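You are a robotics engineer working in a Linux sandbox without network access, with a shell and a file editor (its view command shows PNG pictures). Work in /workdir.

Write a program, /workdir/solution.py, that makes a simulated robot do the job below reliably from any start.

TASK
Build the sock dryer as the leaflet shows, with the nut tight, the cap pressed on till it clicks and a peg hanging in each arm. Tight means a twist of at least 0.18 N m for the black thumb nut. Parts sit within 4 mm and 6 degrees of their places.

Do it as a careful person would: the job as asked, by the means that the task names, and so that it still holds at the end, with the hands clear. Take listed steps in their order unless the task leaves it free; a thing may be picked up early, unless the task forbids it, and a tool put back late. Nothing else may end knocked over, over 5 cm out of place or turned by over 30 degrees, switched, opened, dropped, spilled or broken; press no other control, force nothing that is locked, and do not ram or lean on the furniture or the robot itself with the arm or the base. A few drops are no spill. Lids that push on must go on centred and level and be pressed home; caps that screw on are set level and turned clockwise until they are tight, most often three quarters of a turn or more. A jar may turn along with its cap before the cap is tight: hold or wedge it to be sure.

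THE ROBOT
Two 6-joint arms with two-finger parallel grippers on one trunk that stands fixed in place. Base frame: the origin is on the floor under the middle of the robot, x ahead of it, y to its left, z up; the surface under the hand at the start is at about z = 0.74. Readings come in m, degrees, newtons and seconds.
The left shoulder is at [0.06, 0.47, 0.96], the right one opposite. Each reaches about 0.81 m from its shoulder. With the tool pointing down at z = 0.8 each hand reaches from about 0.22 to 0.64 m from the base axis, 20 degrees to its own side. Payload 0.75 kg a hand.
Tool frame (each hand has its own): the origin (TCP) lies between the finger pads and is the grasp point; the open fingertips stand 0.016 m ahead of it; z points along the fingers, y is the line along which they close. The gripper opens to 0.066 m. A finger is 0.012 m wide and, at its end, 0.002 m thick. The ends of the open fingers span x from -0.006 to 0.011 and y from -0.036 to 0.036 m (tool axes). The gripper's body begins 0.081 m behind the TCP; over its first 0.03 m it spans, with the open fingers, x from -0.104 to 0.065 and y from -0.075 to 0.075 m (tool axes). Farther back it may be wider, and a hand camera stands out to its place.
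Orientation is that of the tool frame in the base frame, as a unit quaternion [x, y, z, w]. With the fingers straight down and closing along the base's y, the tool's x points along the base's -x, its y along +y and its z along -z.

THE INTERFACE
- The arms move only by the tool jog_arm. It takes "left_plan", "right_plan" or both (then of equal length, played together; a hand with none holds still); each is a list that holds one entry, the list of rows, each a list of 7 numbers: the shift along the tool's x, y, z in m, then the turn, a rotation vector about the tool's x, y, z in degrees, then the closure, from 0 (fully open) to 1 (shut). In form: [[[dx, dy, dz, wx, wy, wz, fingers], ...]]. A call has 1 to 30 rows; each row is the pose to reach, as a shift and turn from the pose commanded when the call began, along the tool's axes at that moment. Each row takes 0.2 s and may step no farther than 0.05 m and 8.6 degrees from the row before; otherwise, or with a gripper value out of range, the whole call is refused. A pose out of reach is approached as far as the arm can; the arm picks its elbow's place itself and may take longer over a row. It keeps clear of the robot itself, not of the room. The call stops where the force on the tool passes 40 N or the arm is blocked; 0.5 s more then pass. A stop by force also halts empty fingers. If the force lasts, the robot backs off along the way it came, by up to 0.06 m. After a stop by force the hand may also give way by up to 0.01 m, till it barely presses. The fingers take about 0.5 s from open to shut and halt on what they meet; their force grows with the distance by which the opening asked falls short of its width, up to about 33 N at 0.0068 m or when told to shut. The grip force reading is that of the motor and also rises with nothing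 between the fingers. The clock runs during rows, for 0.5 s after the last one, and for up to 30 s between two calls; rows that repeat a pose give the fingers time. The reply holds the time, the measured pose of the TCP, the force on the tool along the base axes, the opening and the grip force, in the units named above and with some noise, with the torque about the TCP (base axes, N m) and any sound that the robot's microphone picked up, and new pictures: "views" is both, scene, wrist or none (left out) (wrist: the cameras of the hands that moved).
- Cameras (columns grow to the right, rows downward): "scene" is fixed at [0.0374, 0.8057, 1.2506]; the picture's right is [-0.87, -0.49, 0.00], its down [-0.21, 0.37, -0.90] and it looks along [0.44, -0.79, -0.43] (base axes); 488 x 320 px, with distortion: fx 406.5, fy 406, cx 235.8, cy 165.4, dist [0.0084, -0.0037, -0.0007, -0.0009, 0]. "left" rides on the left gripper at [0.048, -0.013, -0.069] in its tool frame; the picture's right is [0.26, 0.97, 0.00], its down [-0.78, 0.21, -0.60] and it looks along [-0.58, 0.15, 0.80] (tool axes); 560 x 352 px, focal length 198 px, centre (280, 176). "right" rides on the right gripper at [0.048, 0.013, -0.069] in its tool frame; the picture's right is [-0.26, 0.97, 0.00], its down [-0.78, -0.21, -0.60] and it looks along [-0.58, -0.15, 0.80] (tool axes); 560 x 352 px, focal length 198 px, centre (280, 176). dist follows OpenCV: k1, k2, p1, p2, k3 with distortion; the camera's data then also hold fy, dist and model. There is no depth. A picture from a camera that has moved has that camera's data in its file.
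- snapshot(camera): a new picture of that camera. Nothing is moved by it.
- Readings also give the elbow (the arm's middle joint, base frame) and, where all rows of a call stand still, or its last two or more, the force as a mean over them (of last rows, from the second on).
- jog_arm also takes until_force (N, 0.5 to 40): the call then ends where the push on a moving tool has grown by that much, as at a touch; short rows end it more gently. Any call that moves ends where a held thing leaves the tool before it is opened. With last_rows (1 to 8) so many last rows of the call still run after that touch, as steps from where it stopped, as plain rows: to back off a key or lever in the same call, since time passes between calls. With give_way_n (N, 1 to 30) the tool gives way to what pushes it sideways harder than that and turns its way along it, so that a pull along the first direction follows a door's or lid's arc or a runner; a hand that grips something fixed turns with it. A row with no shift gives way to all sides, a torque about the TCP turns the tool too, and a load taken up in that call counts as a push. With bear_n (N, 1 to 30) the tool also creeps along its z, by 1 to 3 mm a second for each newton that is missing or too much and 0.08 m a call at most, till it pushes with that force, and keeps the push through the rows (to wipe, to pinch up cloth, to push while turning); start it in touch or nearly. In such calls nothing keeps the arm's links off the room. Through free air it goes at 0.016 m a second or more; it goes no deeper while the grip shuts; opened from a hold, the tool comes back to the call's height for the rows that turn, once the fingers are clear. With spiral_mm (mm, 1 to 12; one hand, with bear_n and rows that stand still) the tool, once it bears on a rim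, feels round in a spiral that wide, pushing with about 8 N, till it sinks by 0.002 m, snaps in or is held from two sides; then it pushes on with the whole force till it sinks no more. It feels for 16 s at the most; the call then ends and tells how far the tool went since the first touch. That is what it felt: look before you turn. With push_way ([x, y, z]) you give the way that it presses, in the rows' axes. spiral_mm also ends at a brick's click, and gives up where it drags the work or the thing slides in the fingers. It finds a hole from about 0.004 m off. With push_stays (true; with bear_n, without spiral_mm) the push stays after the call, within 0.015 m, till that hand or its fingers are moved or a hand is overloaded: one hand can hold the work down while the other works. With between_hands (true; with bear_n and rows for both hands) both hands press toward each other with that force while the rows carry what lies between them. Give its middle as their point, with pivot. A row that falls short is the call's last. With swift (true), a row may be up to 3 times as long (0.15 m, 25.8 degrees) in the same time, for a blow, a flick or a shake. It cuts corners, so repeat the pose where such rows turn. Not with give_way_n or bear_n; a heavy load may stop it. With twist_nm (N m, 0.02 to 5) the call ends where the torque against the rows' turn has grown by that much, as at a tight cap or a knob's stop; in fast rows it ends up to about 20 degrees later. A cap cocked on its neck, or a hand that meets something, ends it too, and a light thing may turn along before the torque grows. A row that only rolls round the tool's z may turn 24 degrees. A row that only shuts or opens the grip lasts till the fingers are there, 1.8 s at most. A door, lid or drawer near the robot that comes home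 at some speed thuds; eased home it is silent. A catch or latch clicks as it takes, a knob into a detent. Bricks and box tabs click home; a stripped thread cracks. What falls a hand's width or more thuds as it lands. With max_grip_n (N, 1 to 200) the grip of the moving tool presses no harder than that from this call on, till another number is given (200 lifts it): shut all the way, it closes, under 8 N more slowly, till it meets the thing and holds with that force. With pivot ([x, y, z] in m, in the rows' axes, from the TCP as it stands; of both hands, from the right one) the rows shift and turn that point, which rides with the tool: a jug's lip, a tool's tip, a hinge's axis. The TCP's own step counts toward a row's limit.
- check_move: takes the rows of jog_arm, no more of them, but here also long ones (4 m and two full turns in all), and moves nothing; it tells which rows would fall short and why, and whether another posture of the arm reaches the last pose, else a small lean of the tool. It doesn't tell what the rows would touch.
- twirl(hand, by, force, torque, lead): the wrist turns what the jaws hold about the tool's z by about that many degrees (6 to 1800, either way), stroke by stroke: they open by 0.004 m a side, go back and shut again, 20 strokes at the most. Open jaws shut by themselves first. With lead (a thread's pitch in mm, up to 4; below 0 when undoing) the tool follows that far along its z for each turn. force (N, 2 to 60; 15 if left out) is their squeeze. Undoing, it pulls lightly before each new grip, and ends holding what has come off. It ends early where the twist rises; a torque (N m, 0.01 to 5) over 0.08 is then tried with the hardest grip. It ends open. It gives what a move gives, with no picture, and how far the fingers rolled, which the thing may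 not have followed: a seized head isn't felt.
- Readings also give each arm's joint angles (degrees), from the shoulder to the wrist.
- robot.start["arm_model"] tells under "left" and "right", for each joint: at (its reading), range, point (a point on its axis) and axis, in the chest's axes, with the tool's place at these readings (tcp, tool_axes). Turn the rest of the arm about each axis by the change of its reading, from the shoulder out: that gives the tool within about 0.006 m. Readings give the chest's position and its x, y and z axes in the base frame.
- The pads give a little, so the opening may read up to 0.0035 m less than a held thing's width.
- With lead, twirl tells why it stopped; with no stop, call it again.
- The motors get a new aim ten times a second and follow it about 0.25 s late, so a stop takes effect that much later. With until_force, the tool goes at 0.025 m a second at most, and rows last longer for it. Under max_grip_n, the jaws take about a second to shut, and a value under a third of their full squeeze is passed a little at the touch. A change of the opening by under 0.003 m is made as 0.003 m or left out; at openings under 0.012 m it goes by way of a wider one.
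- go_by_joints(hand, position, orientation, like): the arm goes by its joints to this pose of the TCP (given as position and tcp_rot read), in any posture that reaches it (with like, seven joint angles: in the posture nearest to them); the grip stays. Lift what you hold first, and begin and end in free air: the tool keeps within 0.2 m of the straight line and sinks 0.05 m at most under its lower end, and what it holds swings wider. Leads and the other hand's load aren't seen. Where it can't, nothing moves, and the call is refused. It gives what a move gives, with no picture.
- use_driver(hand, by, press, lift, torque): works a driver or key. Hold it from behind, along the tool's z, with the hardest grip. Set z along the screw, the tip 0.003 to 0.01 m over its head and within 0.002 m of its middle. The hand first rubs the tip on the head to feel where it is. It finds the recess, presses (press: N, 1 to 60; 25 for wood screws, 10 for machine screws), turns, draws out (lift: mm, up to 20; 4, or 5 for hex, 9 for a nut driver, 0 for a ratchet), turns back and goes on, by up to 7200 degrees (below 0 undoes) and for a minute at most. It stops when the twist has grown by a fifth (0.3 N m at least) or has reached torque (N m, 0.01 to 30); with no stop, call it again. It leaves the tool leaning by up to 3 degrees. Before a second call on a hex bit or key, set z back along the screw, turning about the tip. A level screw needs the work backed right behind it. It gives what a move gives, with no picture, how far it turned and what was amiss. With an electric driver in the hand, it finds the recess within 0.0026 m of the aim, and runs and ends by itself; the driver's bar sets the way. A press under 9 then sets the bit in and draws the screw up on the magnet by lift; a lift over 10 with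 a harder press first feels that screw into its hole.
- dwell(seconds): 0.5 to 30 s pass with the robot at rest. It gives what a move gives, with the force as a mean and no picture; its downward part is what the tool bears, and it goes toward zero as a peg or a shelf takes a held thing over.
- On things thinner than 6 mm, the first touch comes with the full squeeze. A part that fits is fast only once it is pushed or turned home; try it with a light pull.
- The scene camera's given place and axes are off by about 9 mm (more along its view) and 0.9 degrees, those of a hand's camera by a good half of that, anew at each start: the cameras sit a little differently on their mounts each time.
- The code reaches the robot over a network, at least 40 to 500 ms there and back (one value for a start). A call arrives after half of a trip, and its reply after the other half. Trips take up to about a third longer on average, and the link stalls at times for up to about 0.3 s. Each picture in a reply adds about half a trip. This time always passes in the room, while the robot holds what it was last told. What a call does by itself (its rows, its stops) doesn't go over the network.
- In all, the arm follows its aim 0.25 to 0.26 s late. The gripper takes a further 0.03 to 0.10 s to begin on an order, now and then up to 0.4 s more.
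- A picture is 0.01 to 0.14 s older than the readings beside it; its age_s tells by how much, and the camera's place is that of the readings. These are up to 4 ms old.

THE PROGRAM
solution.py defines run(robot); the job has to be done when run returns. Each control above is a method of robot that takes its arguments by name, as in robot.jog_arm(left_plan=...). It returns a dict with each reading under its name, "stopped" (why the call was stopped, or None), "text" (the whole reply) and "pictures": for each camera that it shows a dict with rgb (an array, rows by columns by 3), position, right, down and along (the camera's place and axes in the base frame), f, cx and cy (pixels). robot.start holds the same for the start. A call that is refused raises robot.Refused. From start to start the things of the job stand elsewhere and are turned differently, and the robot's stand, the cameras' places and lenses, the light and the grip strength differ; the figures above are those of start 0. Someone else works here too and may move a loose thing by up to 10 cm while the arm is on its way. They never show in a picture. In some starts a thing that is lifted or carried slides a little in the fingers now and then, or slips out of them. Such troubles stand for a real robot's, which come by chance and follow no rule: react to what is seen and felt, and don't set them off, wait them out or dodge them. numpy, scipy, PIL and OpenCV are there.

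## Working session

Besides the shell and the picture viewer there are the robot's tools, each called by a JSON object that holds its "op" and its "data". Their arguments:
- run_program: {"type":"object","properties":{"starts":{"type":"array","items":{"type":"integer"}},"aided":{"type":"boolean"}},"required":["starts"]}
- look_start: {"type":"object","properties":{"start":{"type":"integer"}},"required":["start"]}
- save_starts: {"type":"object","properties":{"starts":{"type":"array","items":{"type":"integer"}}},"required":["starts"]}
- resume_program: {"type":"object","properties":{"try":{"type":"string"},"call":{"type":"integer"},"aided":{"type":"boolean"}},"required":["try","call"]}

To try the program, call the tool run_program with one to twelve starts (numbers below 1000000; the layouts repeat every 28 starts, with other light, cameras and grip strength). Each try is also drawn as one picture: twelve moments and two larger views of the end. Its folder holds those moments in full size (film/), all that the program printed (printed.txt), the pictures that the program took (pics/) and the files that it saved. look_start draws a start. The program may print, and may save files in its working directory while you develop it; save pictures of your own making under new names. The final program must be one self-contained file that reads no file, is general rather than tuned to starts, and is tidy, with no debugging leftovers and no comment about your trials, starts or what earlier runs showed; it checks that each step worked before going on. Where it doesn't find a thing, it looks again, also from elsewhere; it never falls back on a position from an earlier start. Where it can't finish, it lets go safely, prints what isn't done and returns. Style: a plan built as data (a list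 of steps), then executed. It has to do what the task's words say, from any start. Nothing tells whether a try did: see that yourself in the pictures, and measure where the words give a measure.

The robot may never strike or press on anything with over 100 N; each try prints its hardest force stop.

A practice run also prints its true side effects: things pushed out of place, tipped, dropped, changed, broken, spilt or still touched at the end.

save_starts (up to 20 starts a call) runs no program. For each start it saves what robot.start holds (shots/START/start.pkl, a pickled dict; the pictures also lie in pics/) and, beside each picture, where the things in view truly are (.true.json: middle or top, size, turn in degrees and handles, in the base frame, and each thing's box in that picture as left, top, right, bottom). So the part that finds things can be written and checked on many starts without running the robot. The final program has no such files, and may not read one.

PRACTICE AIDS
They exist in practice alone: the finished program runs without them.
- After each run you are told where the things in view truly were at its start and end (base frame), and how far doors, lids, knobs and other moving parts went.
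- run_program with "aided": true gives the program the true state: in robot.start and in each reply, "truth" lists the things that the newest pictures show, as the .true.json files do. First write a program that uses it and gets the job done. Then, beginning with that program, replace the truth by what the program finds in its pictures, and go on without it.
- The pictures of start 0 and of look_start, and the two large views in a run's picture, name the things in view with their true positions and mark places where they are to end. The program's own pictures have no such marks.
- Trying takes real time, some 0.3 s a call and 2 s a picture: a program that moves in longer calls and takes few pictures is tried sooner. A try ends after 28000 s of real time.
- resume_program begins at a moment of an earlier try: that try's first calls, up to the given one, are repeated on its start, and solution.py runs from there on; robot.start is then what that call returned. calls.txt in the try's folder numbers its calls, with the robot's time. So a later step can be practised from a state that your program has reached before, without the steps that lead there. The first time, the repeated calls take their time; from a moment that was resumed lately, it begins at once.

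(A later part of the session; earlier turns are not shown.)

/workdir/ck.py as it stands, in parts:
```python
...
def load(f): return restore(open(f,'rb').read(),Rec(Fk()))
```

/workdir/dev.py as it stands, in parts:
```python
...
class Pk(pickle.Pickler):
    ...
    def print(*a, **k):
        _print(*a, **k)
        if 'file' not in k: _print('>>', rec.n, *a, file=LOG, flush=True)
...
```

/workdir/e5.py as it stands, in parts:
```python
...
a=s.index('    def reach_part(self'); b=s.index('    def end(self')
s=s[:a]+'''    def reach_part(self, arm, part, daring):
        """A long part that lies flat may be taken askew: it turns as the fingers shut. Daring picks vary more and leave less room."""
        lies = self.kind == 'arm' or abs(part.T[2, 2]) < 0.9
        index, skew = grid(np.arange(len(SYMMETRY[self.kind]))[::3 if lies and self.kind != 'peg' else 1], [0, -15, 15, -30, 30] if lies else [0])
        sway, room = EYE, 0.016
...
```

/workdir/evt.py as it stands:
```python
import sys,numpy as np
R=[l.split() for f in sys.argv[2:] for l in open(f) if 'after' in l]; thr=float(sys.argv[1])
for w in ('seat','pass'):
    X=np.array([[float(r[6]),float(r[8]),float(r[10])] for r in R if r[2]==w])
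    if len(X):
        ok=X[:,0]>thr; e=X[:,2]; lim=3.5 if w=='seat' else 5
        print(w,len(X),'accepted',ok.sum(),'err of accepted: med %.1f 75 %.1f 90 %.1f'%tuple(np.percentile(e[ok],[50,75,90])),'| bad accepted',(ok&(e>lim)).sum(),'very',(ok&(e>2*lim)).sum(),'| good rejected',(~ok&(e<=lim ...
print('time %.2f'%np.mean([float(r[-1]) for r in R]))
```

```bash
cd /workdir; grep -n ">>\|CK" runs/031_start15/trace.txt | tail -40; cat lg.py | head -30; cat sh.py
```

```text
3:CK 00 call 82 t 144 03:27:53
15:CK 01 call 153 t 288 03:29:26
28:CK 02 call 229 t 423 03:30:53
40:CK 03 call 305 t 538 03:32:05
51:CK 04 call 359 t 631 03:33:11
66:CK 05 call 430 t 770 03:34:49
81:CK 06 call 498 t 889 03:36:14
96:CK 07 call 569 t 1021 03:37:56
111:CK 08 call 635 t 1140 03:39:40
126:CK 09 call 706 t 1277 03:41:43
143:CK 10 call 784 t 1451 03:44:11
154:CK 11 call 837 t 1552 03:45:49
168:CK 12 call 898 t 1660 03:47:16
389:CK 13 call 1272 t 2304 04:00:02
394:>> 1290 cap: the cap needs a new grip
411:CK 14 call 1355 t 2464 04:02:02
423:CK 15 call 1413 t 2564 04:03:54
429:>> 1437 peg 2: the peg has shifted in the hand
441:>> 1519 peg 2: the peg has shifted in the hand
447:>> 1550 peg 2: the right arm cannot reach that far
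449:>> 1556 peg 2: the peg needs a new grip
475:>> 1656 peg 2: the peg is not seen in its seat
500:CK 16 call 1761 t 3271 04:24:28
511:CK 17 call 1810 t 3362 04:25:46
523:CK 18 call 1863 t 3455 04:27:12
535:CK 19 call 1914 t 3551 04:28:37
536:>> 1915 peg 6: no peg can be taken
564:>> 1995 peg 6: no peg can be taken
580:>> 2039 peg 6: no peg can be taken
596:>> 2084 peg 6: no peg can be taken
612:>> 2128 peg 6: no peg can be taken
630:>> 2179 peg 6: the peg is not where it was
636:>> 2191 peg 6: no peg can be taken
637:CK 20 call 2191 t 4206 04:36:42
638:>> 2191 FAILED 20 peg 6
import pickle,sys,glob,numpy as np
run=glob.glob(f'runs/{sys.argv[1]}')[0]
f=open(run+'/log.pk','rb'); start=pickle.load(f); log=[]
try:
    while 1: log.append(pickle.load(f))
except EOFError: pass
a,b=int(sys.argv[2]),int(sys.argv[3]); names=sys.argv[4:]
for n,name,kw,r in log:
    if a<=n<=b:
        side='left' if 'left_plan' in kw or kw.get('hand')=='left' or kw.get('camera')=='left' else 'right'
        rows=len(kw.get(side+'_plan',[[]])[0])
        if name in('jog_arm','go_by_joints'): print(n,side[0],rows,r['time_s'],r[side+'_position'],'F',r[side+'_contact_force'],'w',r[side+'_width'],'q',np.round(np.delete(r[side+'_joint angles'],2)).astype(int).tolist(),r['stopped'] or '',[r[k] for k in r if 'heard' in k] or '')
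        else: print(n,name,side[0] if name=='snapshot' else '',[r[k] for k in r if 'heard' in k] or '')
        t=[(t['name'],t['centre'],t['yaw'],t['tilt']) for t in r.get('truth',[]) if any(x in t['name'] for x in names)]
        if t and (name=='snapshot' or 'all' in names): print('     ',t)
import sys,cv2,numpy as np,glob
run="runs/"+sys.argv[1]
sc=0.7
ims=[]
for n in sys.argv[2:]:
    if n.startswith('s='): sc=float(n[2:]); continue
    im=cv2.imread(f'{run}/o{int(n):04d}.jpg')
    for k in range(im.shape[1]//1120):
        t=cv2.resize(im[:,k*1120:(k+1)*1120],None,fx=sc,fy=sc,interpolation=cv2.INTER_AREA); cv2.putText(t,n,(5,20),0,.7,(0,255,255),2); ims.append(t)
ims+=[0*ims[0]]*(len(ims)%2)
cv2.imwrite('v/a.png',np.vstack([np.hstack(ims[i:i+2]) for i in range(0,len(ims),2)]))
```

```bash
cd /workdir; awk '/CK 13/,0' runs/031_start25/trace.txt | cut -c1-220 | grep -v "sight [0-9]*  stand" | head -70
```

```text
CK 13 call 1268 t 2661 04:04:29
   pick 7.4s right {} skew 0 w 0.017 0.033 part [ 0.602 -0.505  0.759] pad [-0.     0.     0.001] z [-0.02 -0.03 -1.  ] q [ -5.  52.  64.   7.  64. 165.]
   sight 1274 cap 0.60 [ 0.1  1.2  0.   1.1 -0.2 -0.1] stand 0.00 [-1.8 -2.7 -1. ] board 0.64 [489.4 -91.8] r 1.0 0.4s
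   take 1282 right True 0.017 0.0166 [-3.8 -1.1  5.2  0.3 -1.  -0.4]
   from_hand 1.3s right None
   STOP 1284 jog_arm stopped in row 27 (right hand): the held thing left the tool; the commanded pose is now the measured one
   NOTE 1284 heard thud
>> 1284 cap: the cap slipped out of the right hand
   again 1300 board 0.72 [-2.   0.1  0.1  0.  -0.  -0.6]
   gather 1300 4 cap:0.61@[ 0.434 -0.084  0.77 ] up -0.1 missing []
>> 1300 cap: no cap can be taken
   gather 1345 14 missing ['cap']
   gather 1382 25 missing ['cap']
>> 1382 cap: no cap can be taken
   gather 1429 14 missing ['cap']
   gather 1467 25 missing ['cap']
>> 1467 cap: no cap can be taken
   gather 1514 14 missing ['cap']
   gather 1551 25 missing ['cap']
>> 1551 cap: no cap can be taken
   gather 1597 14 missing ['cap']
   gather 1633 25 missing ['cap']
>> 1633 cap: no cap can be taken
   gather 1679 14 missing ['cap']
   gather 1718 25 missing ['cap']
>> 1718 cap: no cap can be taken
CK 14 call 1718 t 3818 04:21:03
>> 1718 FAILED 14 cap
```

```bash
cd /workdir; python3 lg.py 031_start25 1270 1290 cap | cut -c1-260; python3 sh.py 031_start25 1274 1288 s=0.7 2>/dev/null || ls runs/031_start25/o12[6-9]* runs/031_start25/o130*; ls runs/031_start25/film
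```

```text
1270 l 9 2675.0 [0.2986, 0.3634, 1.0719] F [1.6, -1.1, 0.8] w 0.0658 q [25, -16, 105, -1, 94, 27]  
1271 r 30 2682.8 [0.5832, -0.5073, 0.9526] F [-3.3, 0.2, -0.5] w 0.0659 q [0, 31, 66, -10, 77, 122]  
1272 r 11 2685.9 [0.6035, -0.494, 0.821] F [-4.1, 0.2, -0.3] w 0.0659 q [-5, 47, 62, 7, 71, 165]  
1273 dwell  
1274 snapshot r 
1275 r 1 2689.7 [0.6039, -0.4935, 0.821] F [-3.0, 0.1, 0.2] w 0.0329 q [-5, 48, 62, 7, 71, 165]  
1276 r 5 2691.6 [0.6004, -0.4952, 0.7955] F [0.2, -0.8, 1.9] w 0.0329 q [-5, 49, 64, 7, 68, 165]  
1277 r 5 2693.6 [0.604, -0.4978, 0.7782] F [1.8, -0.1, 7.2] w 0.0326 q [-5, 51, 64, 7, 65, 166]  
1278 r 2 2694.9 [0.6049, -0.4976, 0.7769] F [4.8, 0.1, 8.3] w 0.0326 q [-5, 51, 64, 7, 64, 166]  
1279 r 2 2696.2 [0.6052, -0.4975, 0.7766] F [8.0, 1.2, 11.2] w 0.0324 q [-5, 51, 64, 7, 64, 166]  
1280 r 2 2697.6 [0.6053, -0.4975, 0.7765] F [11.8, 0.3, 13.5] w 0.0324 q [-5, 51, 64, 7, 64, 166]  
1281 r 1 2698.9 [0.6037, -0.4946, 0.7743] F [10.8, 0.7, 11.9] w 0.0166 q [-5, 51, 64, 7, 64, 166]  
1282 dwell  
1283 r 9 2703.1 [0.5989, -0.4938, 0.821] F [1.3, -0.1, -1.9] w 0.0166 q [-5, 48, 62, 7, 72, 164]  
1284 r 30 2711.9 [0.5668, -0.1902, 1.0015] F [0.3, -0.6, -0.8] w 0.0 q [21, 31, 61, 25, 68, 49] stopped in row 27 (right hand): the held thing left the tool; the commanded pose is now the measured one ['thud']
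1285 r 0 2713.0 [0.5652, -0.1899, 0.9997] F [1.9, 0.4, 0.2] w 0.0 q [21, 31, 61, 25, 68, 48]  
1286 r 1 2714.3 [0.5639, -0.1905, 0.9991] F [-1.9, -0.8, -1.1] w 0.012 q [21, 31, 61, 25, 69, 48]  
1287 r 14 2718.3 [0.5788, -0.2415, 0.8633] F [0.1, 0.2, 0.6] w 0.012 q [11, 45, 67, 44, 67, 92]  
1288 r 1 2719.8 [0.5787, -0.2416, 0.8629] F [-0.2, 0.4, 0.2] w 0.0656 q [11, 45, 68, 44, 67, 93]  
1289 dwell  
1290 snapshot r 
runs/031_start25/o1274.jpg
runs/031_start25/o1300.jpg
00_0s.png
01_81s.png
02_201s.png
03_318s.png
04_615s.png
05_947s.png
06_1296s.png
07_1786s.png
08_2436s.png
09_2847s.png
10_3323s.png
11_3828s.png
```

```bash
cd /workdir; sed -n 423,500p runs/031_start15/trace.txt | cut -c1-200
```

```text
CK 15 call 1413 t 2564 04:03:54
   pick 9.2s right {} skew 0 w 0.022 0.033 part [ 0.559 -0.302  0.789] pad [ 0.    -0.     0.027] z [-0.2   0.44 -0.88] q [   9.   49.   63.   25.   79. -116.]
   sight 1419 peg 0.75 [ 0.4 -0.4  0.7 -0.3 -1.7 -3.7] stand 0.60 [-0.  -4.2 -4.9] board 0.82 [481.3 -79. ] r 0.9 1.1s
   take 1426 right True 0.022 0.0214 [ 0.4  0.6 -1.  -0.1  0.1 -0. ]
   from_hand 0.4s right (0, (array([ 30.,  39.,  56.,   7.,  62., -11.]), np.float64(0.907)))
   sight 1437 peg 0.74 [-0.1 -0.3  0.8  0.2  0.   8.8] stand 0.60 [-1.  -4.2 -5.1] board 0.78 [481.6 -78.6] r 1.4 l 1.7 l 1.0 1.5s
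>> 1437 peg 2: the peg has shifted in the hand
   from_hand 0.1s right (0, (array([32., 35., 64.,  1., 54.,  0.]), np.float64(0.908)))
   sight 1448 peg 0.70 [ 1.5 -0.5 -0.8 -0.1  0.1  3. ] stand 0.66 [-0.1 -4.5 -5.4] board 0.85 [481.  -78.2] r 2.1 l 1.3 l 0.5 2.7s
   sight 1455 peg 0.71 [ 1.  -0.3  0.8  0.1 -3.2 -1.2] stand 0.74 [ 0.  -4.8 -5.7] board 0.84 [480.8 -78. ] r 0.8 l 0.8 1.0s
   sight 1462 peg 0.73 [ 0.5 -0.3 -0.5  0.3 -0.4 -0.3] stand 0.71 [-0.1 -4.6 -5.8] board 0.82 [480.7 -78.1] r 0.2 l 0.4 1.1s
   sight 1469 peg 0.72 [-0.1  0.4  0.6 -0.1  0.1  0.1] stand 0.71 [-0.2 -4.5 -6.1] board 0.87 [480.7 -78.1] r 0.1 l 0.2 1.9s
   sight 1476 peg 0.77 [ 0.5 -0.1 -0.1 -0.1 -1.3  1.1] stand 0.72 [-0.4 -4.3 -6.2] board 0.85 [480.7 -78.1] r 0.1 l 0.1 0.3s
   sight 1483 peg 0.76 [ 0.1  0.3 -0.1  0.1  0.8 -0.2] stand 0.68 [-0.5 -4.3 -5.7] board 0.89 [480.8 -78.1] r 0.7 l 0.2 1.4s
   lower 1498 True [ 1.2 -1.4 51.7] [1.1 2.4 9. ]
   sight 1501 peg 0.48 [-3.   0.8  1.7  0.6  3.7  0.7] stand 0.72 [-0.6 -4.4 -5.6] board 0.87 [480.8 -78. ] r 0.5 l 0.5 1.2s
   sight 1509 peg 0.59 [ 1.4  1.  -1.5 -0.1 -2.5  1.4] stand 0.60 [ 0.2 -3.6 -5.1] board 0.83 [480.7 -78.1] r 0.7 l 1.2 l 1.0 1.5s
   sight 1519 peg 0.58 [  2.8  -1.   -0.   -1.3 -12.4   1.1] stand 0.57 [-0.8 -3.5 -4.4] board 0.63 [481.4 -77.9] r 1.0 l 1.0 l 0.6 2.0s
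>> 1519 peg 2: the peg has shifted in the hand
   from_hand 0.2s right (0, (array([30., 43., 47.,  5., 72.,  5.]), np.float64(0.912)))
   sight 1529 peg 0.77 [ 1.7  0.1 -1.1  0.1  0.4 -3.2] stand 0.78 [ 0.4 -2.9 -4.1] board 0.89 [481.4 -77.6] r 0.6 l 0.7 l 1.1 0.4s
   sight 1536 peg 0.74 [-0.6  0.4  0.7  0.4 -0.4 -1.3] stand 0.40 [-0.3 -3.1 -4.2] board 0.92 [481.6 -77.5] r 0.2 l 0.6 2.3s
   sight 1543 peg 0.73 [ 0.1  0.2 -0.3 -0.  -0.1  0.5] stand 0.67 [ 0.2 -3.1 -4.3] board 0.91 [481.6 -77.5] r 0.3 l 0.2 0.6s
   sight 1550 peg 0.76 [-0.4  0.4  0.5  0.1 -0.2  0.4] stand 0.40 [-0.  -3.1 -4.7] board 0.92 [481.7 -77.5] r 0.1 l 0.3 1.1s
>> 1550 peg 2: the right arm cannot reach that far
   from_hand 1.2s right None
>> 1556 peg 2: the peg needs a new grip
   sight 1573  stand 0.75 [ 0.5 -2.4 -4.5] board 0.88 [481.7 -77.5] l 0.4 0.2s
   sight 1573  stand 0.77 [ 0.4 -2.2 -4.1] board 0.90 [481.6 -77.5] l 0.3 0.1s
   sight 1573  stand 0.67 [ 0.5 -2.6 -4.7] board 0.75 [481.9 -77.6] l 1.3 0.1s
   sight 1573  stand 0.74 [ 0.6 -1.8 -4.8] board 0.86 [481.7 -77.6] l 0.5 0.1s
   gather 1573 4 peg:0.79@[0.322 0.059 0.758] up 0.1 missing []
   pick 9.8s right {} skew 0 w 0.022 0.033 part [0.322 0.059 0.758] pad [-0.     0.     0.027] z [ 0.4   0.1  -0.91] q [ 72.  50.  71. -30.  51.  45.]
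   sight 1577 peg 0.75 [ 0.6 -0.1  0.2 -0.7  0.4  1.3] stand 0.66 [-0.  -2.1 -5.1] board 0.72 [481.4 -77.6] r 0.7 0.5s
   take 1582 right True 0.022 0.0214 [ 0.3 -0.6  0.2  0.5  0.3  0.1]
   from_hand 0.1s right (0, (array([17., 39., 72., 63., 62., 77.]), np.float64(0.919)))
   sight 1593 peg 0.82 [-0.1  0.2 -0.6 -0.6  0.8 -0.5] stand 0.78 [ 1.2 -2.3 -5.9] board 0.85 [481.1 -77.3] r 0.5 l 0.3 l 1.2 0.4s
   sight 1600 peg 0.82 [ 0.7 -0.   0.1  0.5 -0.4 -0.3] stand 0.78 [ 1.4 -1.5 -5.2] board 0.85 [481.  -77.4] r 0.2 l 0.6 0.3s
   rub 1607 0.4 [ 0.9  1.1 49.8] [ 1.4  0.5 49.9]
   rub 1609 1.2 [ 1.4  0.5 49.9] [ 0.3  0.5 50.1]
   rub 1612 2.0 [ 0.3  0.5 50.1] [ 0.9 -2.8 49.9]
   lower 1613 False [ 0.  -0.3 50.1] [ 0.5 -2.8 50.4]
   sight 1621 peg 0.80 [-0.5  0.3 -0.5  0.1 -0.2  1. ] stand 0.70 [ 2.5 -1.  -4.9] board 0.87 [480.7 -77.6] r 0.4 l 0.4 l 0.2 0.6s
   sight 1627 peg 0.83 [ 0.2  0.2  1.   0.1 -0.  -0.1] stand 0.80 [ 3.2 -2.  -4.8] board 0.82 [480.8 -77.7] r 0.2 l 0.9 0.5s
   rub 1635 0.4 [ 1.4  1.  47.5] [ 0.5  1.3 48.1]
   rub 1637 1.2 [ 0.5  1.3 48.1] [ 1.6 -1.7 47.9]
   rub 1640 2.0 [ 1.6 -1.7 47.9] [-1.7 -1.1 44.5]
   lower 1647 True [-0.7 -0.8 50.3] [1.  0.2 5.6]
   sight 1650 peg 0.65 [ 1.3 -2.1 -0.8 -0.2  0.3  0.2] stand 0.79 [ 3.8 -2.9 -5. ] board 0.81 [480.8 -77.7] r 0.2 l 0.6 1.1s
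   NOTE 1651 heard thud
   sight 1656 peg 0.40 [-31.1   5.4   2.6  54.5  42.1  93.8] stand 0.79 [ 4.1 -3.8 -5.1] board 0.82 [480.9 -77.5] r 0.9 l 0.4 1.1s
   accept False [12.4 54.9 15.2] 57.5 0.4
>> 1656 peg 2: the peg is not seen in its seat
   sight 1665 peg 0.31 [  1.4   1.   30.8  -0.4   0.8 131.5] stand 0.75 [ 3.8 -3.5 -4.2] board 0.72 [480.9 -77.5] l 0.3 r 0.4 0.9s
   accept False [ 3.7  0.1 29.8] 0.7 0.31
   sight 1679  stand 0.63 [ 3.2 -4.1 -3.8] board 0.81 [480.9 -77.5] r 0.5 0.1s
   sight 1679  stand 0.64 [ 3.3 -3.4 -3.7] board 0.71 [481.4 -77.3] l 0.9 0.1s
   sight 1679  stand 0.74 [ 3.1 -4.1 -4. ] board 0.82 [481.4 -77.2] r 0.4 0.1s
   sight 1679  stand 0.72 [ 2.7 -4.6 -4.2] board 0.84 [481.5 -77.3] r 0.2 0.1s
   gather 1679 4 peg:0.76@[ 0.611 -0.106  0.758] up 0.2 missing []
   pick 7.2s right {} skew 0 w 0.022 0.033 part [ 0.56  -0.44   0.789] pad [-0.    -0.     0.027] z [-0.01  0.5  -0.87] q [-8. 42. 77. 28. 70. 63.]
   sight 1682 peg 0.67 [-0.6  0.8 -0.1  1.   1.3 -2.3] stand 0.00 [ 2.7 -4.6 -4.2] board 0.87 [481.4 -77.3] r 0.4 0.4s
   take 1689 right True 0.022 0.0214 [-0.9  0.2 -0.1 -0.1 -0.2  0. ]
   from_hand 0.1s right (0, (array([ 26.,  37.,  61.,  19.,  61., 129.]), np.float64(0.92)))
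   sight 1698 peg 0.81 [ 1.3  0.3  2.5 -0.  -1.9  0.5] stand 0.72 [ 3.2 -3.3 -3.8] board 0.77 [481.5 -77.4] r 0.9 l 1.4 l 0.6 0.4s
   sight 1705 peg 0.71 [-0.2 -0.7 -0.   0.4 -0.4  4. ] stand 0.74 [ 3.7 -3.6 -3.6] board 0.76 [481.5 -77.6] r 0.3 l 0.6 1.1s
   sight 1712 peg 0.77 [-0.1 -0.2  0.3  0.5 -0.1 -1.1] stand 0.70 [ 3.8 -3.8 -4.1] board 0.75 [481.3 -77.9] r 0.2 l 1.0 1.0s
   rub 1718 0.4 [ 1.8  0.9 51.9] [ 1.   2.3 52.2]
   rub 1720 1.2 [ 1.   2.3 52.2] [ 0.9  0.4 52.2]
   rub 1723 2.0 [ 0.9  0.4 52.2] [ 0.8 -2.6 51.9]
   lower 1724 False [-0.2  0.  52.7] [ 1.4 -2.1 52.2]
   sight 1733 peg 0.82 [-1.   0.2 -1.3 -1.8  2.4 -1. ] stand 0.74 [ 3.6 -3.  -4.3] board 0.85 [481.1 -77.5] r 0.3 l 0.5 l 0.6 0.5s
   sight 1740 peg 0.81 [-0.2 -0.3  0.5 -0.6  1.1  0.9] stand 0.77 [ 3.4 -3.1 -4. ] board 0.88 [481.1 -77.4] r 0.2 l 0.3 0.4s
   lower 1752 True [-0.5 -0.4 51.8] [-0.3 -0.2  2.2]
   sight 1755 peg 0.76 [-0.5 -0.1 -0.5  0.3  0.1  1. ] stand 0.81 [ 3.3 -2.8 -4.1] board 0.82 [481.2 -77.5] r 0.1 l 0.3 0.4s
   sight 1761 peg 0.84 [-0.9 -0.8  0.7 -1.2 -0.1  7.4] stand 0.80 [ 3.1 -3.  -3.9] board 0.87 [481.2 -77.5] r 0.6 l 0.4 0.4s
   accept True [-0.1 -2.1  0.3] 1.0 0.84
CK 16 call 1761 t 3271 04:24:28
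```

```bash
cd /workdir; python3 sh.py 031_start25 1274 1300 s=0.75; python3 - <<'E'
import pickle
f=open('runs/031_start25/log.pk','rb'); start=pickle.load(f); log=[]
try:
    while 1: log.append(pickle.load(f))
except EOFError: pass
for n,name,kw,r in log:
    t=[(t['name'],t['centre'],t['yaw'],t['tilt']) for t in r.get('truth',[]) if 'cap' in t['name']]
    if t and name=='snapshot': print(n,t)
E
```

```text
(no output)
```

View /workdir/v/a.png

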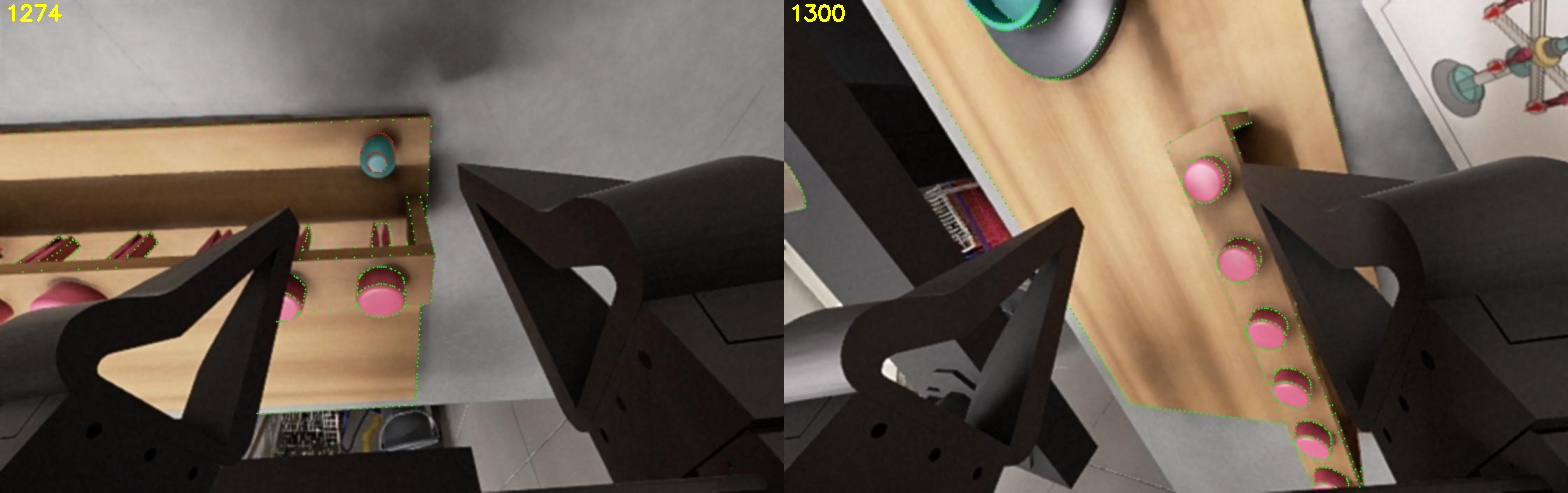

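View /workdir/runs/031_start25/film.png

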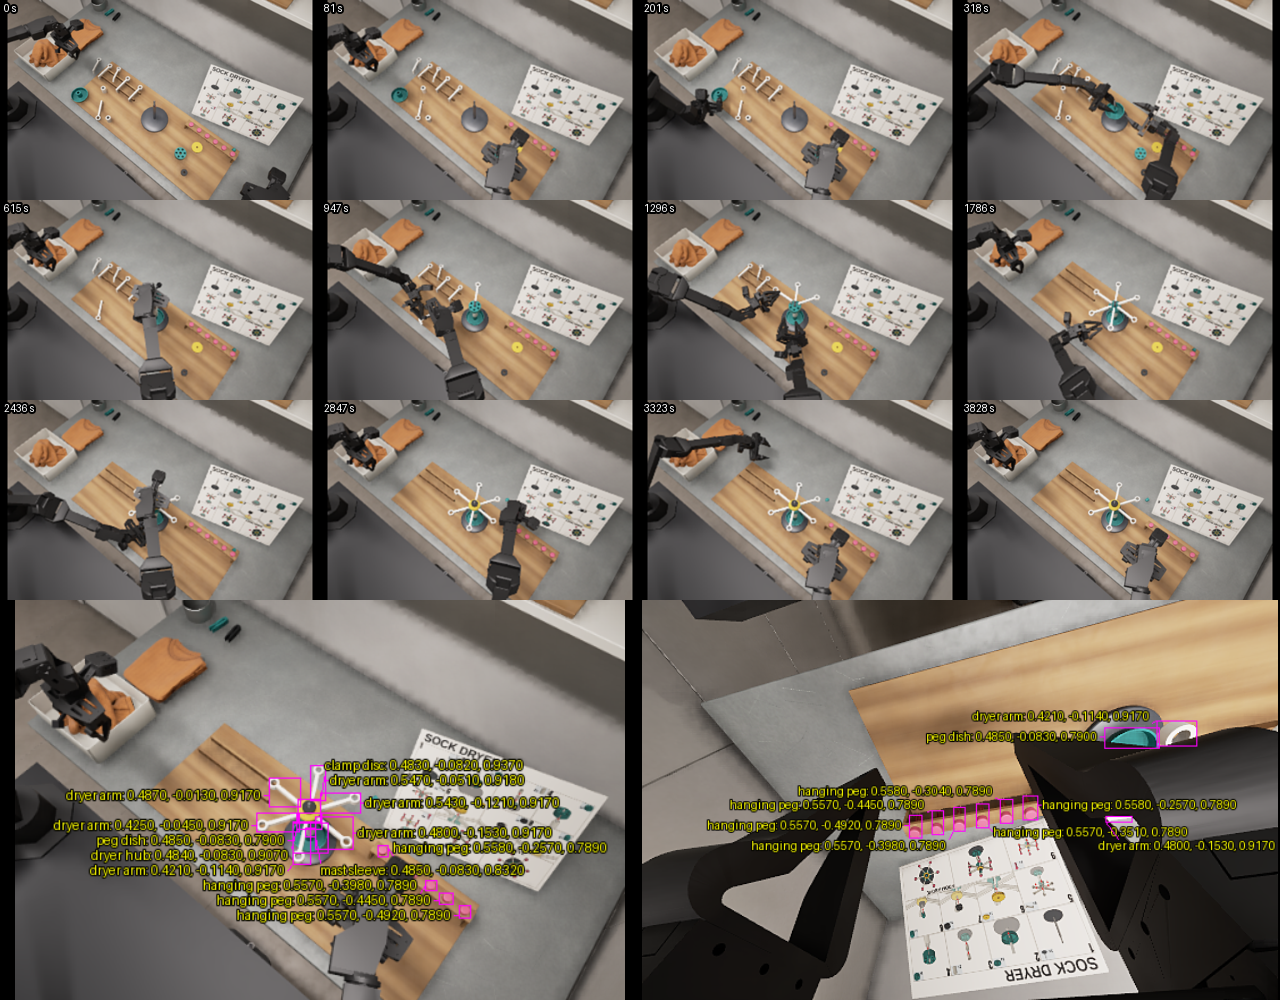

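```bash
cd /workdir; python3 - <<'E'
import cv2,numpy as np
im=cv2.imread('runs/031_start25/film/11_3828s.png'); print(im.shape)
h,w=im.shape[:2]
c=im[int(h*.3):int(h*.8),int(w*.35):int(w*.8)]
cv2.imwrite('v/a.png',cv2.resize(c,None,fx=1000/c.shape[1],fy=1000/c.shape[1],interpolation=cv2.INTER_CUBIC))
E
cat t45.py; cat ck.py; ls runs/031_start25/g*
```

```text
(400, 640, 3)
from off import *
import resource,tracemalloc
run,name=sys.argv[1:3]
b,P,kinds=dump(run,name)
if len(sys.argv)>3:
    kinds=sys.argv[3].split(','); b.loose=[t for t in b.loose if t.kind not in kinds]
T=truth_of(P)
import off; off._logs.clear()
b.robot.log=[]
tracemalloc.start()
t=time.time()
n=len(b.loose)
import os; os.makedirs('/tmp/w',exist_ok=True); os.chdir('/tmp/w')
b.gather(P,kinds)
print(time.time()-t,'s peak MB',tracemalloc.get_traced_memory()[1]/1e6, 'pictures',len(P))
for t in b.loose[n:]: print(t.kind,round(t.rating,2),np.round(t.place,3),round(t.T[2,2],2))
for t in T:
    if KIND.get(t['name']) in kinds: print(t['name'],t['centre'],t['tilt'])
import glob,sys
for f in sorted(glob.glob('src/[a-k]_*.py')): exec(compile(open(f).read(),f,'exec'))
exec(open('dev.py').read())
class Fk:
    start=None; Refused=KeyError
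def load(f): return restore(open(f,'rb').read(),Rec(Fk()))
runs/031_start25/g0082.pkl
runs/031_start25/g0520.pkl
runs/031_start25/g0566.pkl
runs/031_start25/g1300.pkl
runs/031_start25/g1345.pkl
runs/031_start25/g1382.pkl
runs/031_start25/g1429.pkl
runs/031_start25/g1467.pkl
runs/031_start25/g1514.pkl
runs/031_start25/g1551.pkl
runs/031_start25/g1597.pkl
runs/031_start25/g1633.pkl
runs/031_start25/g1679.pkl
runs/031_start25/g1718.pkl
```

View /workdir/v/a.png

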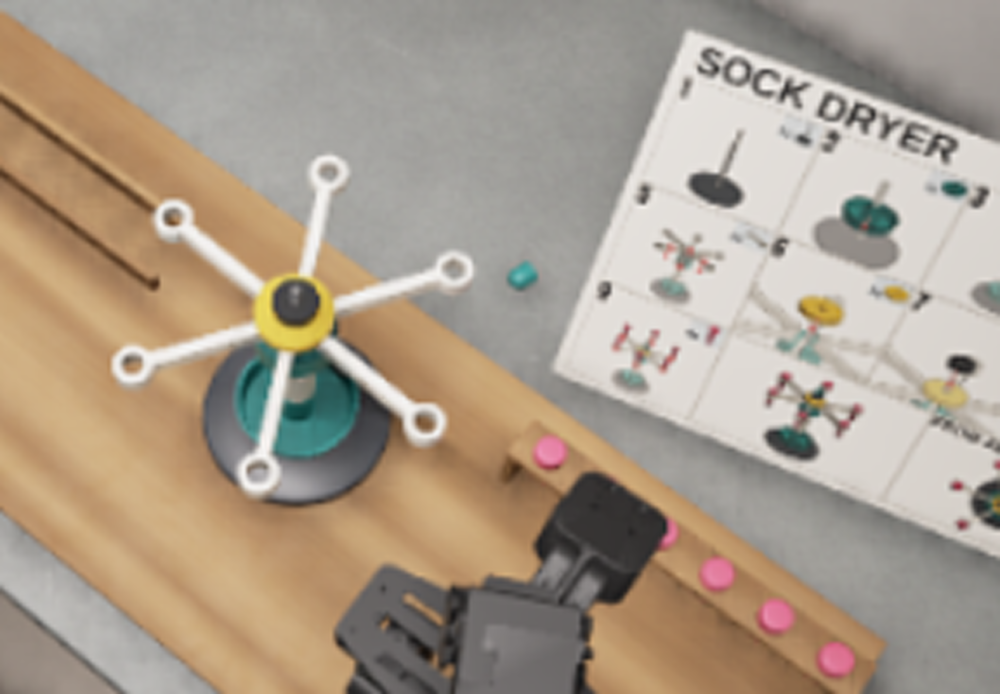

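```bash
cd /workdir; cat off.py; cat t64.py
```

```text
from ck import *
KIND={'peg dish':'dish','mast sleeve':'sleeve','dryer hub':'hub','dryer arm':'arm','hanging peg':'peg','clamp disc':'disc','black thumb nut':'nut','mast cap':'cap'}
def logged(run):
    run=glob.glob(f'runs/{run}')[0]
    if os.path.exists(run+'/log.pkl'): log,Fk.start=pickle.load(open(run+'/log.pkl','rb'))
    else:
        f=open(run+'/log.pk','rb'); Fk.start=pickle.load(f); log=[]
        with suppress(EOFError,pickle.UnpicklingError):
            while 1: log.append(pickle.load(f))
    return run,log
def pictures_of(b,log,lo,hi):
    out=[]
    for n,name,kw,r in log:
        if n>hi: break
        if 'left_position' in r and n>=lo-3:
            for a in b.arms: a.read(r)
        if n>=lo:
            for c,p in r.get('pictures',{}).items():
                q=Picture(b.arms[c=='right'],{**p,'rgb':cv2.imdecode(p['rgb'],1)}); q.n=n; q.truth=r.get('truth',[]); out.append(q)
    return out
def truth_of(pictures):
    T=[]
    for p in pictures[::-1]:
        for t in p.truth:
            if not any(u['name']==t['name'] and norm(np.array(u['centre'])-t['centre'])<.006 for u in T): T.append(t)
    return T
def surveyed(run):
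    run,log=logged(run); b=Builder(Rec(Fk())); n=pickle_n(run,'00'); P=pictures_of(b,log,1,n)
    first=P[:-14]
    b.layout=find_board(first); align(first,b.layout,40)
    b.board,b.stand=Thing('board',b.layout),Thing('mast',b.layout)
    b.loose=[Thing('peg', b.layout @ at(0.0755, -0.175 - 0.047 * k, 0.789) @ turn(2, np.pi / 2)) for k in range(6)]
    align(P,b.layout,7)
    return b,P
def pickle_n(run,k): return load(f'{run}/ck_{k}.pkl').robot.n
def shift_of(b,T):
    pegs=[t['centre'] for t in T if t['name']=='hanging peg']
    return b.layout[:3,3]-[pegs[0][0]-.076,max(p[1] for p in pegs)+.175,0]
def sheet(ims,cols,out='v/a.png'):
    ims=list(ims)+[0*ims[0]]*(-len(ims)%cols); cv2.imwrite(out,np.vstack([np.hstack(ims[i:i+cols]) for i in range(0,len(ims),cols)]))
def crop(p,thing,things=(),half=70,sc=3):
    im=overlay(p,[thing],thing,sc); u=np.clip(p.project(thing.place[None])[0][0],half,p.size-half).astype(int)*sc
    return im[u[1]-half*sc:u[1]+half*sc,u[0]-half*sc:u[0]+half*sc]
_logs={}
def dump(run,name):
    if run not in _logs: _logs.clear(); _logs[run]=logged(run)
    d,log=_logs[run]; u=pickle.Unpickler(open(f'{d}/{name}.pkl','rb')); rec=Rec(Fk())
    u.persistent_load=lambda i: rec if i[0]=='robot' else SHAPES[i[1]] if i[0]=='shape' else globals()[i[1]]
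    x,rec.n=u.load(); b=x[0]
    for a in b.arms: a.__dict__.setdefault('whim', np.zeros((2, 6))); a.__dict__.setdefault('anchored', True)
    keep=[(a.q,a.width) for a in b.arms]; P=[]
    for n in x[-1]:
        p=pictures_of(b,log,*[n if name[0]=='s' else n[0]]*2)[0]; P.append(p)
        if name[0]=='g': p.fingers; p.local=n[1]
    for a,k in zip(b.arms,keep): a.q,a.width=k
    return (b,P,*x[1:-1])
from off import *
G=sys.modules['ck'].__dict__
Fk.start=pickle.load(open('shots/0/start.pkl','rb'))
def world(x,y,upto):
    b=Builder(Rec(Fk())); b.board=Thing('board',at(x,y)); b.stand=Thing('mast',EYE,b.board)
    for a in b.arms: a.q=b.posture(a,*HOME)
    b.loose=[Thing('peg', T,b.board) for T in RACK]
    for step in PLAN[1:upto]:
        if step.action is Builder.tighten: continue
        b.placed[step.name]=Thing(step.kind,step.seat if step.kind!='nut' else at(z=NUT_SEAT),b.placed.get(step.base,b.stand))
        if step.kind=='peg': b.loose.pop(0)
    return b
def level(b,part,step):
    c=Chooser(b.space(),b.arms,part.kind,b.placed.get(step.base,b.stand).T@step.seat,step.depth+HOVER)
    for lv,f in enumerate((lambda:c.from_table(b.space(),[part]),lambda:c.from_table(b.space(),[part],daring=True),lambda:c.from_table(b.space(brushed=set(b.things())-{part}),[part],daring=True))):
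        if f(): return str(lv)
    return '-'
if __name__=='__main__':
  G['say']=lambda *a:None
  kind=sys.argv[1]; i=dict(nut=12,cap=14)[kind]
  for mx,my in eval(sys.argv[2]):
    print(kind,mx,my)
    for nx in (.11,.118,.126,.14,.155):
      out=[]
      for ny in (-.05,-.1,-.14,-.176,-.22,-.28,-.34,-.4,-.45):
        b=world(mx,my,i); part=Thing(kind,b.layout@at(nx,ny,(.757 if kind=='nut' else .759)-.009*(nx>.135))); b.loose.append(part)
        out.append(level(b,part,PLAN[i]))
      print(nx,*out,flush=True)
```

```bash
cd /workdir; python3 sh.py 031_start15 1600 1627 1650 s=0.7
```

```text
(no output)
```

View /workdir/v/a.png

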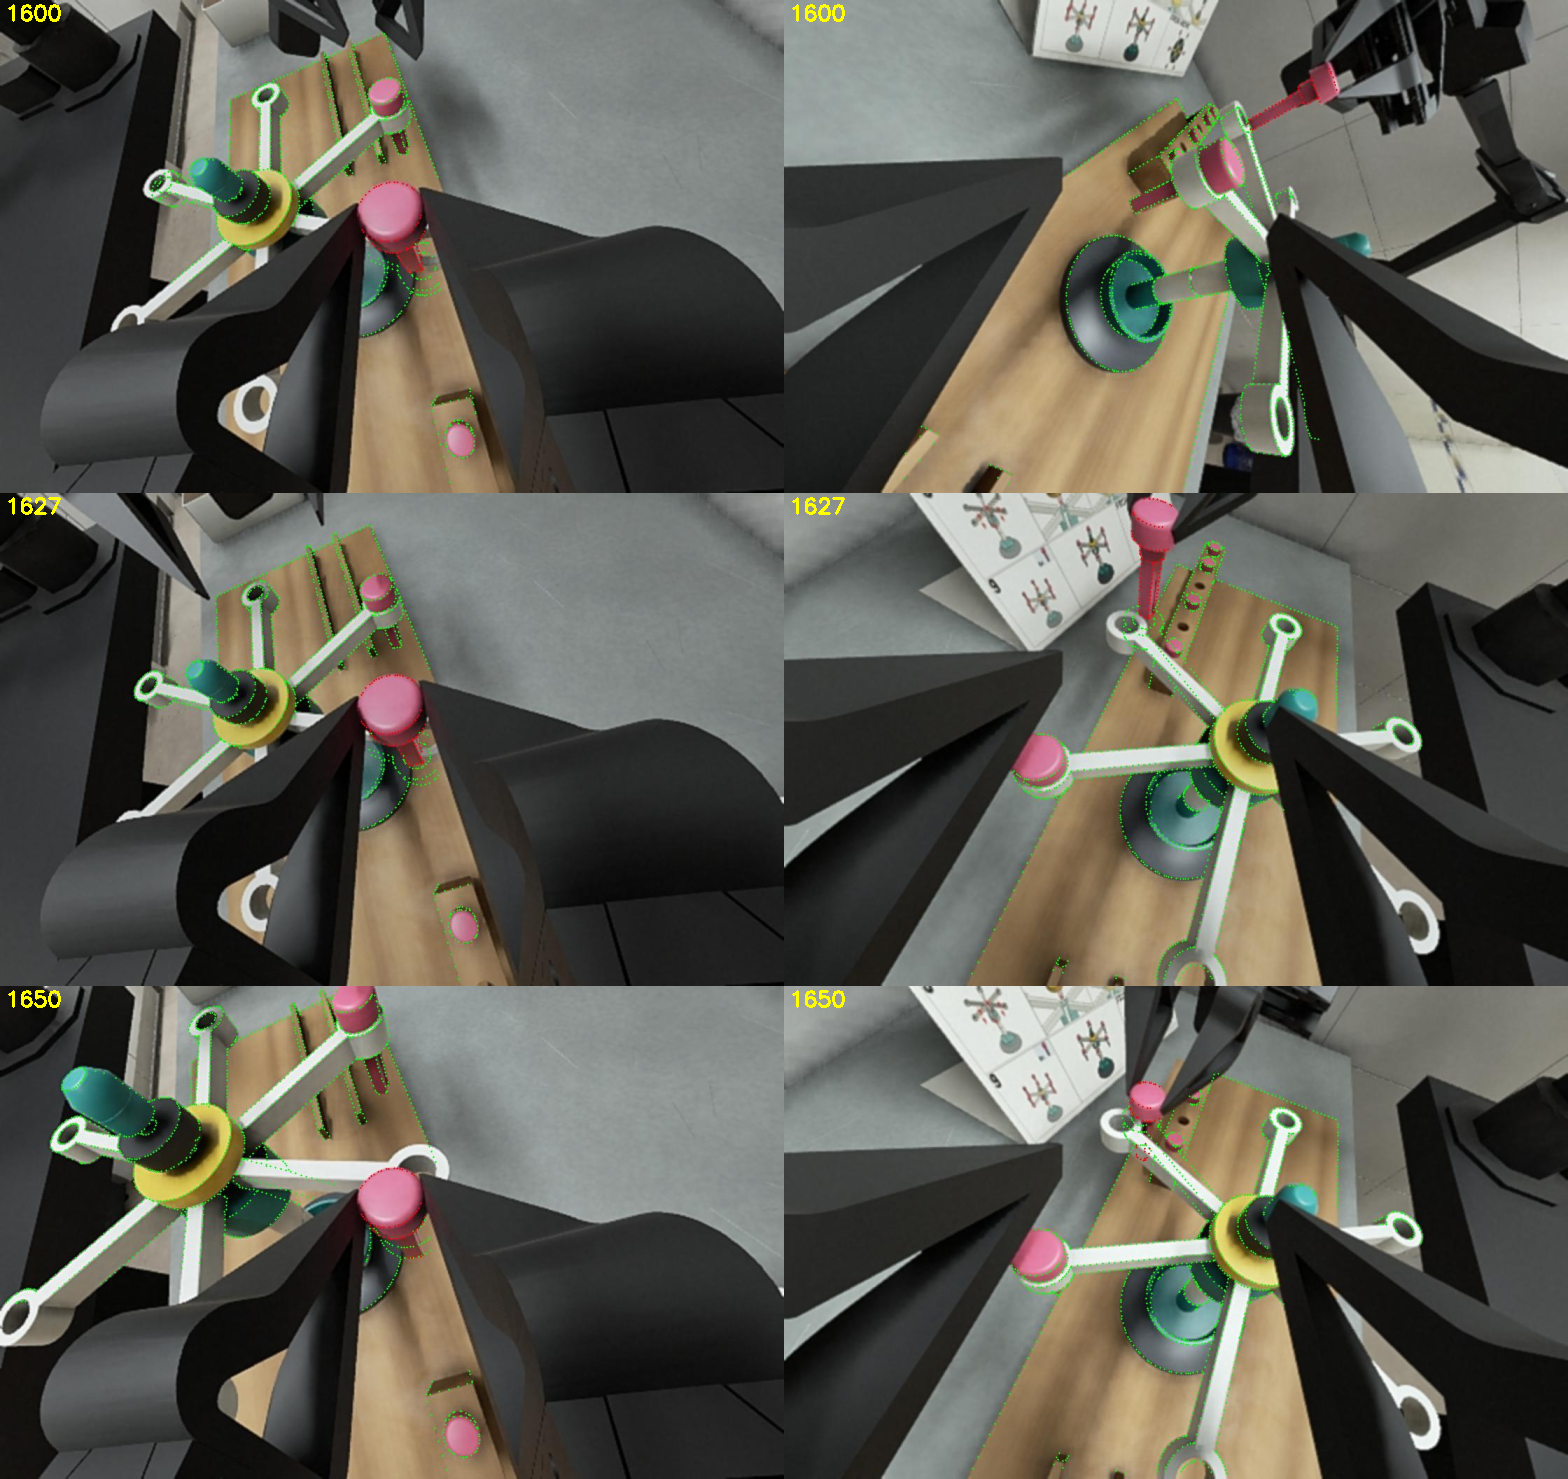

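```bash
cd /workdir; cat ev2.py; cat evr.sh; cat shim.py; cat st.py
```

```text
from ev import *
NAME={v:k for k,v in KIND.items()}
def to_true(b,T):
    yaw=np.arctan2(b.layout[1,0],b.layout[0,0])
    for step,name in (('hub','dryer hub'),('dish','peg dish')):
        if step in b.placed:
            t=[t for t in T if t['name']==name]
            if t: return at(*t[0]['centre'])@turn(2,-yaw)@at(*-b.placed[step].place)
def error(b,part,T):
    M=to_true(b,T)
    if M is None: return
    est=M@part.T; c=[t for t in T if t['name']==NAME[part.kind] and norm(t['centre']-est[:3,3])<.03]
    if not c: return
    t=min(c,key=lambda t:norm(t['centre']-est[:3,3]))
    e=(est[:3,3]-t['centre'])*1000; tilt=np.arccos(np.clip(est[2,2],-1,1))/DEG
    dt=tilt-t['tilt']
    if part.kind in('sleeve','disc') and abs(180-tilt-t['tilt'])<abs(dt): dt=180-tilt-t['tilt']
    dy=wrap(np.arctan2(est[1,0],est[0,0])/DEG-t['yaw'],360)*np.hypot(est[0,0],est[1,0]) if part.kind=='arm' else 0
    return e,dy,dt
def bad(e): return np.sqrt(norm(e[0]*[1,1,.6])**2+(.7*e[1])**2+(.4*e[2])**2)
def show(e): return f'{bad(e):5.1f} ' + ' '.join(f'{v:5.1f}' for v in (*e[0],e[1],e[2]))
def seed(): RANDOM.bit_generator.state=np.random.default_rng(0).bit_generator.state
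def upgrade(b): pass
if os.path.exists('shim.py'): exec(open('shim.py').read())
if __name__=='__main__':
  kind=sys.argv[1]; only=None
  if sys.argv[2].endswith('.txt'): only={tuple(l.split()[:2]) for l in open(sys.argv[2])}; runs=sorted({r for r,_ in only})[int(sys.argv[3])::2]
  else: runs=sys.argv[2:]
  for run in runs:
    for name,b,part in (cases(run,kind) if not only else [(n,0,0) for r,n in sorted(only) if r==run]):
        b,P,part,a=dump(run,name); T=truth_of(P); seed(); upgrade(b)
        e0=error(b,part,T)
        if e0 is None: continue
        t=time.time(); raw(b,P,part,*held_args(b,part,a)); e=error(b,part,T)
        where='seat' if norm((part.place-b.stand.place)[:2])<.125 and part.place[2]>.9 else 'pass'
        if e is not None: print(run,name,where,P[0].arm.side[0],f'{P[0].arm.grip*1000:2.0f} r {part.rating:.2f} before {bad(e0):5.1f} after',show(e),f'{time.time()-t:.1f}',flush=True)
export OMP_NUM_THREADS=1 OPENBLAS_NUM_THREADS=1
python3 ev2.py $1 030_start1 030_start3 030_start5 030_start10 030_start12 > $2a.txt 2>&1 &
python3 ev2.py $1 030_start6 030_start9 030_start17 030_start22 030_start23 > $2b.txt 2>&1
wait; cat $2a.txt $2b.txt > $2.txt; rm $2a.txt $2b.txt; python3 evt.py ${3:-0.6} $2.txt
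def upgrade(b):
    if b.stand.base is None:
        b.__dict__.pop('layout',None); b.stand.ride(b.board)
        for t in b.loose:
            if t.base is None: t.ride(b.board)
def held_args(b,part,a):
    if any(x.held is part for x in b.arms): return (a[0],strays(a[0]*SLIPPING,TWINS.get(part.kind,())))
    if len(a)>1 and a[1] is not None and norm(a[1][0]-EYE).max()>1e-6: return (a[0],inv(a[1][0])@a[1])
    return a
import re,glob,sys
want=eval(sys.argv[1])
for f in sorted(sum([glob.glob(f'runs/{b}_*/trace.txt') for b in sys.argv[2:]],[])):
    seg=[];n0=0
    for l in open(f):
        if l.startswith('CK'):
            k=int(l.split()[1]); n=int(l.split()[3])
            if k in want and n>n0:
                out=[]
                for x in seg:
                    if '   pick' in x: m=re.search(r'(left|right).* w (\S+) .*pad \[(.*?)\] z \[(.*?)\]',x); p=[float(v) for v in m[3].split()]; out.append(f"P{m[1][0]}{float(m[2])*1000:.0f}@{p[0]*1000:.0f},{p[2]*1000:.0f}")
                    elif 'from_hand' in x and 'int64' in x: m=re.search(r'array\(\[(.*?)\]\), np.float64\((.*?)\)',x); p=[float(v) for v in m[1].split(',')]; out.append(f"H{float(m[2])*1000:.0f}@{p[0]*1000:.0f},{p[2]*1000:.0f}")
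                    elif '   lower' in x: out.append('v' if 'True' in x else 'X')
                    elif '   rub' in x: out.append('r')
                    elif 'accept' in x: out.append(('ok' if 'True' in x else 'NO')+x.split()[-1][1:])
                    elif x.startswith('>>'): out.append('!'+''.join(x.split(': ')[-1].split()[2:5])[:12])
                s=' '.join(out).replace('r r','rr').replace('r r','rr')
                print(f[5:8],f.split('start')[1].split('/')[0].rjust(2),k,str(n-n0).rjust(4),s[:150])
            seg=[];n0=n
        else: seg.append(l)
```

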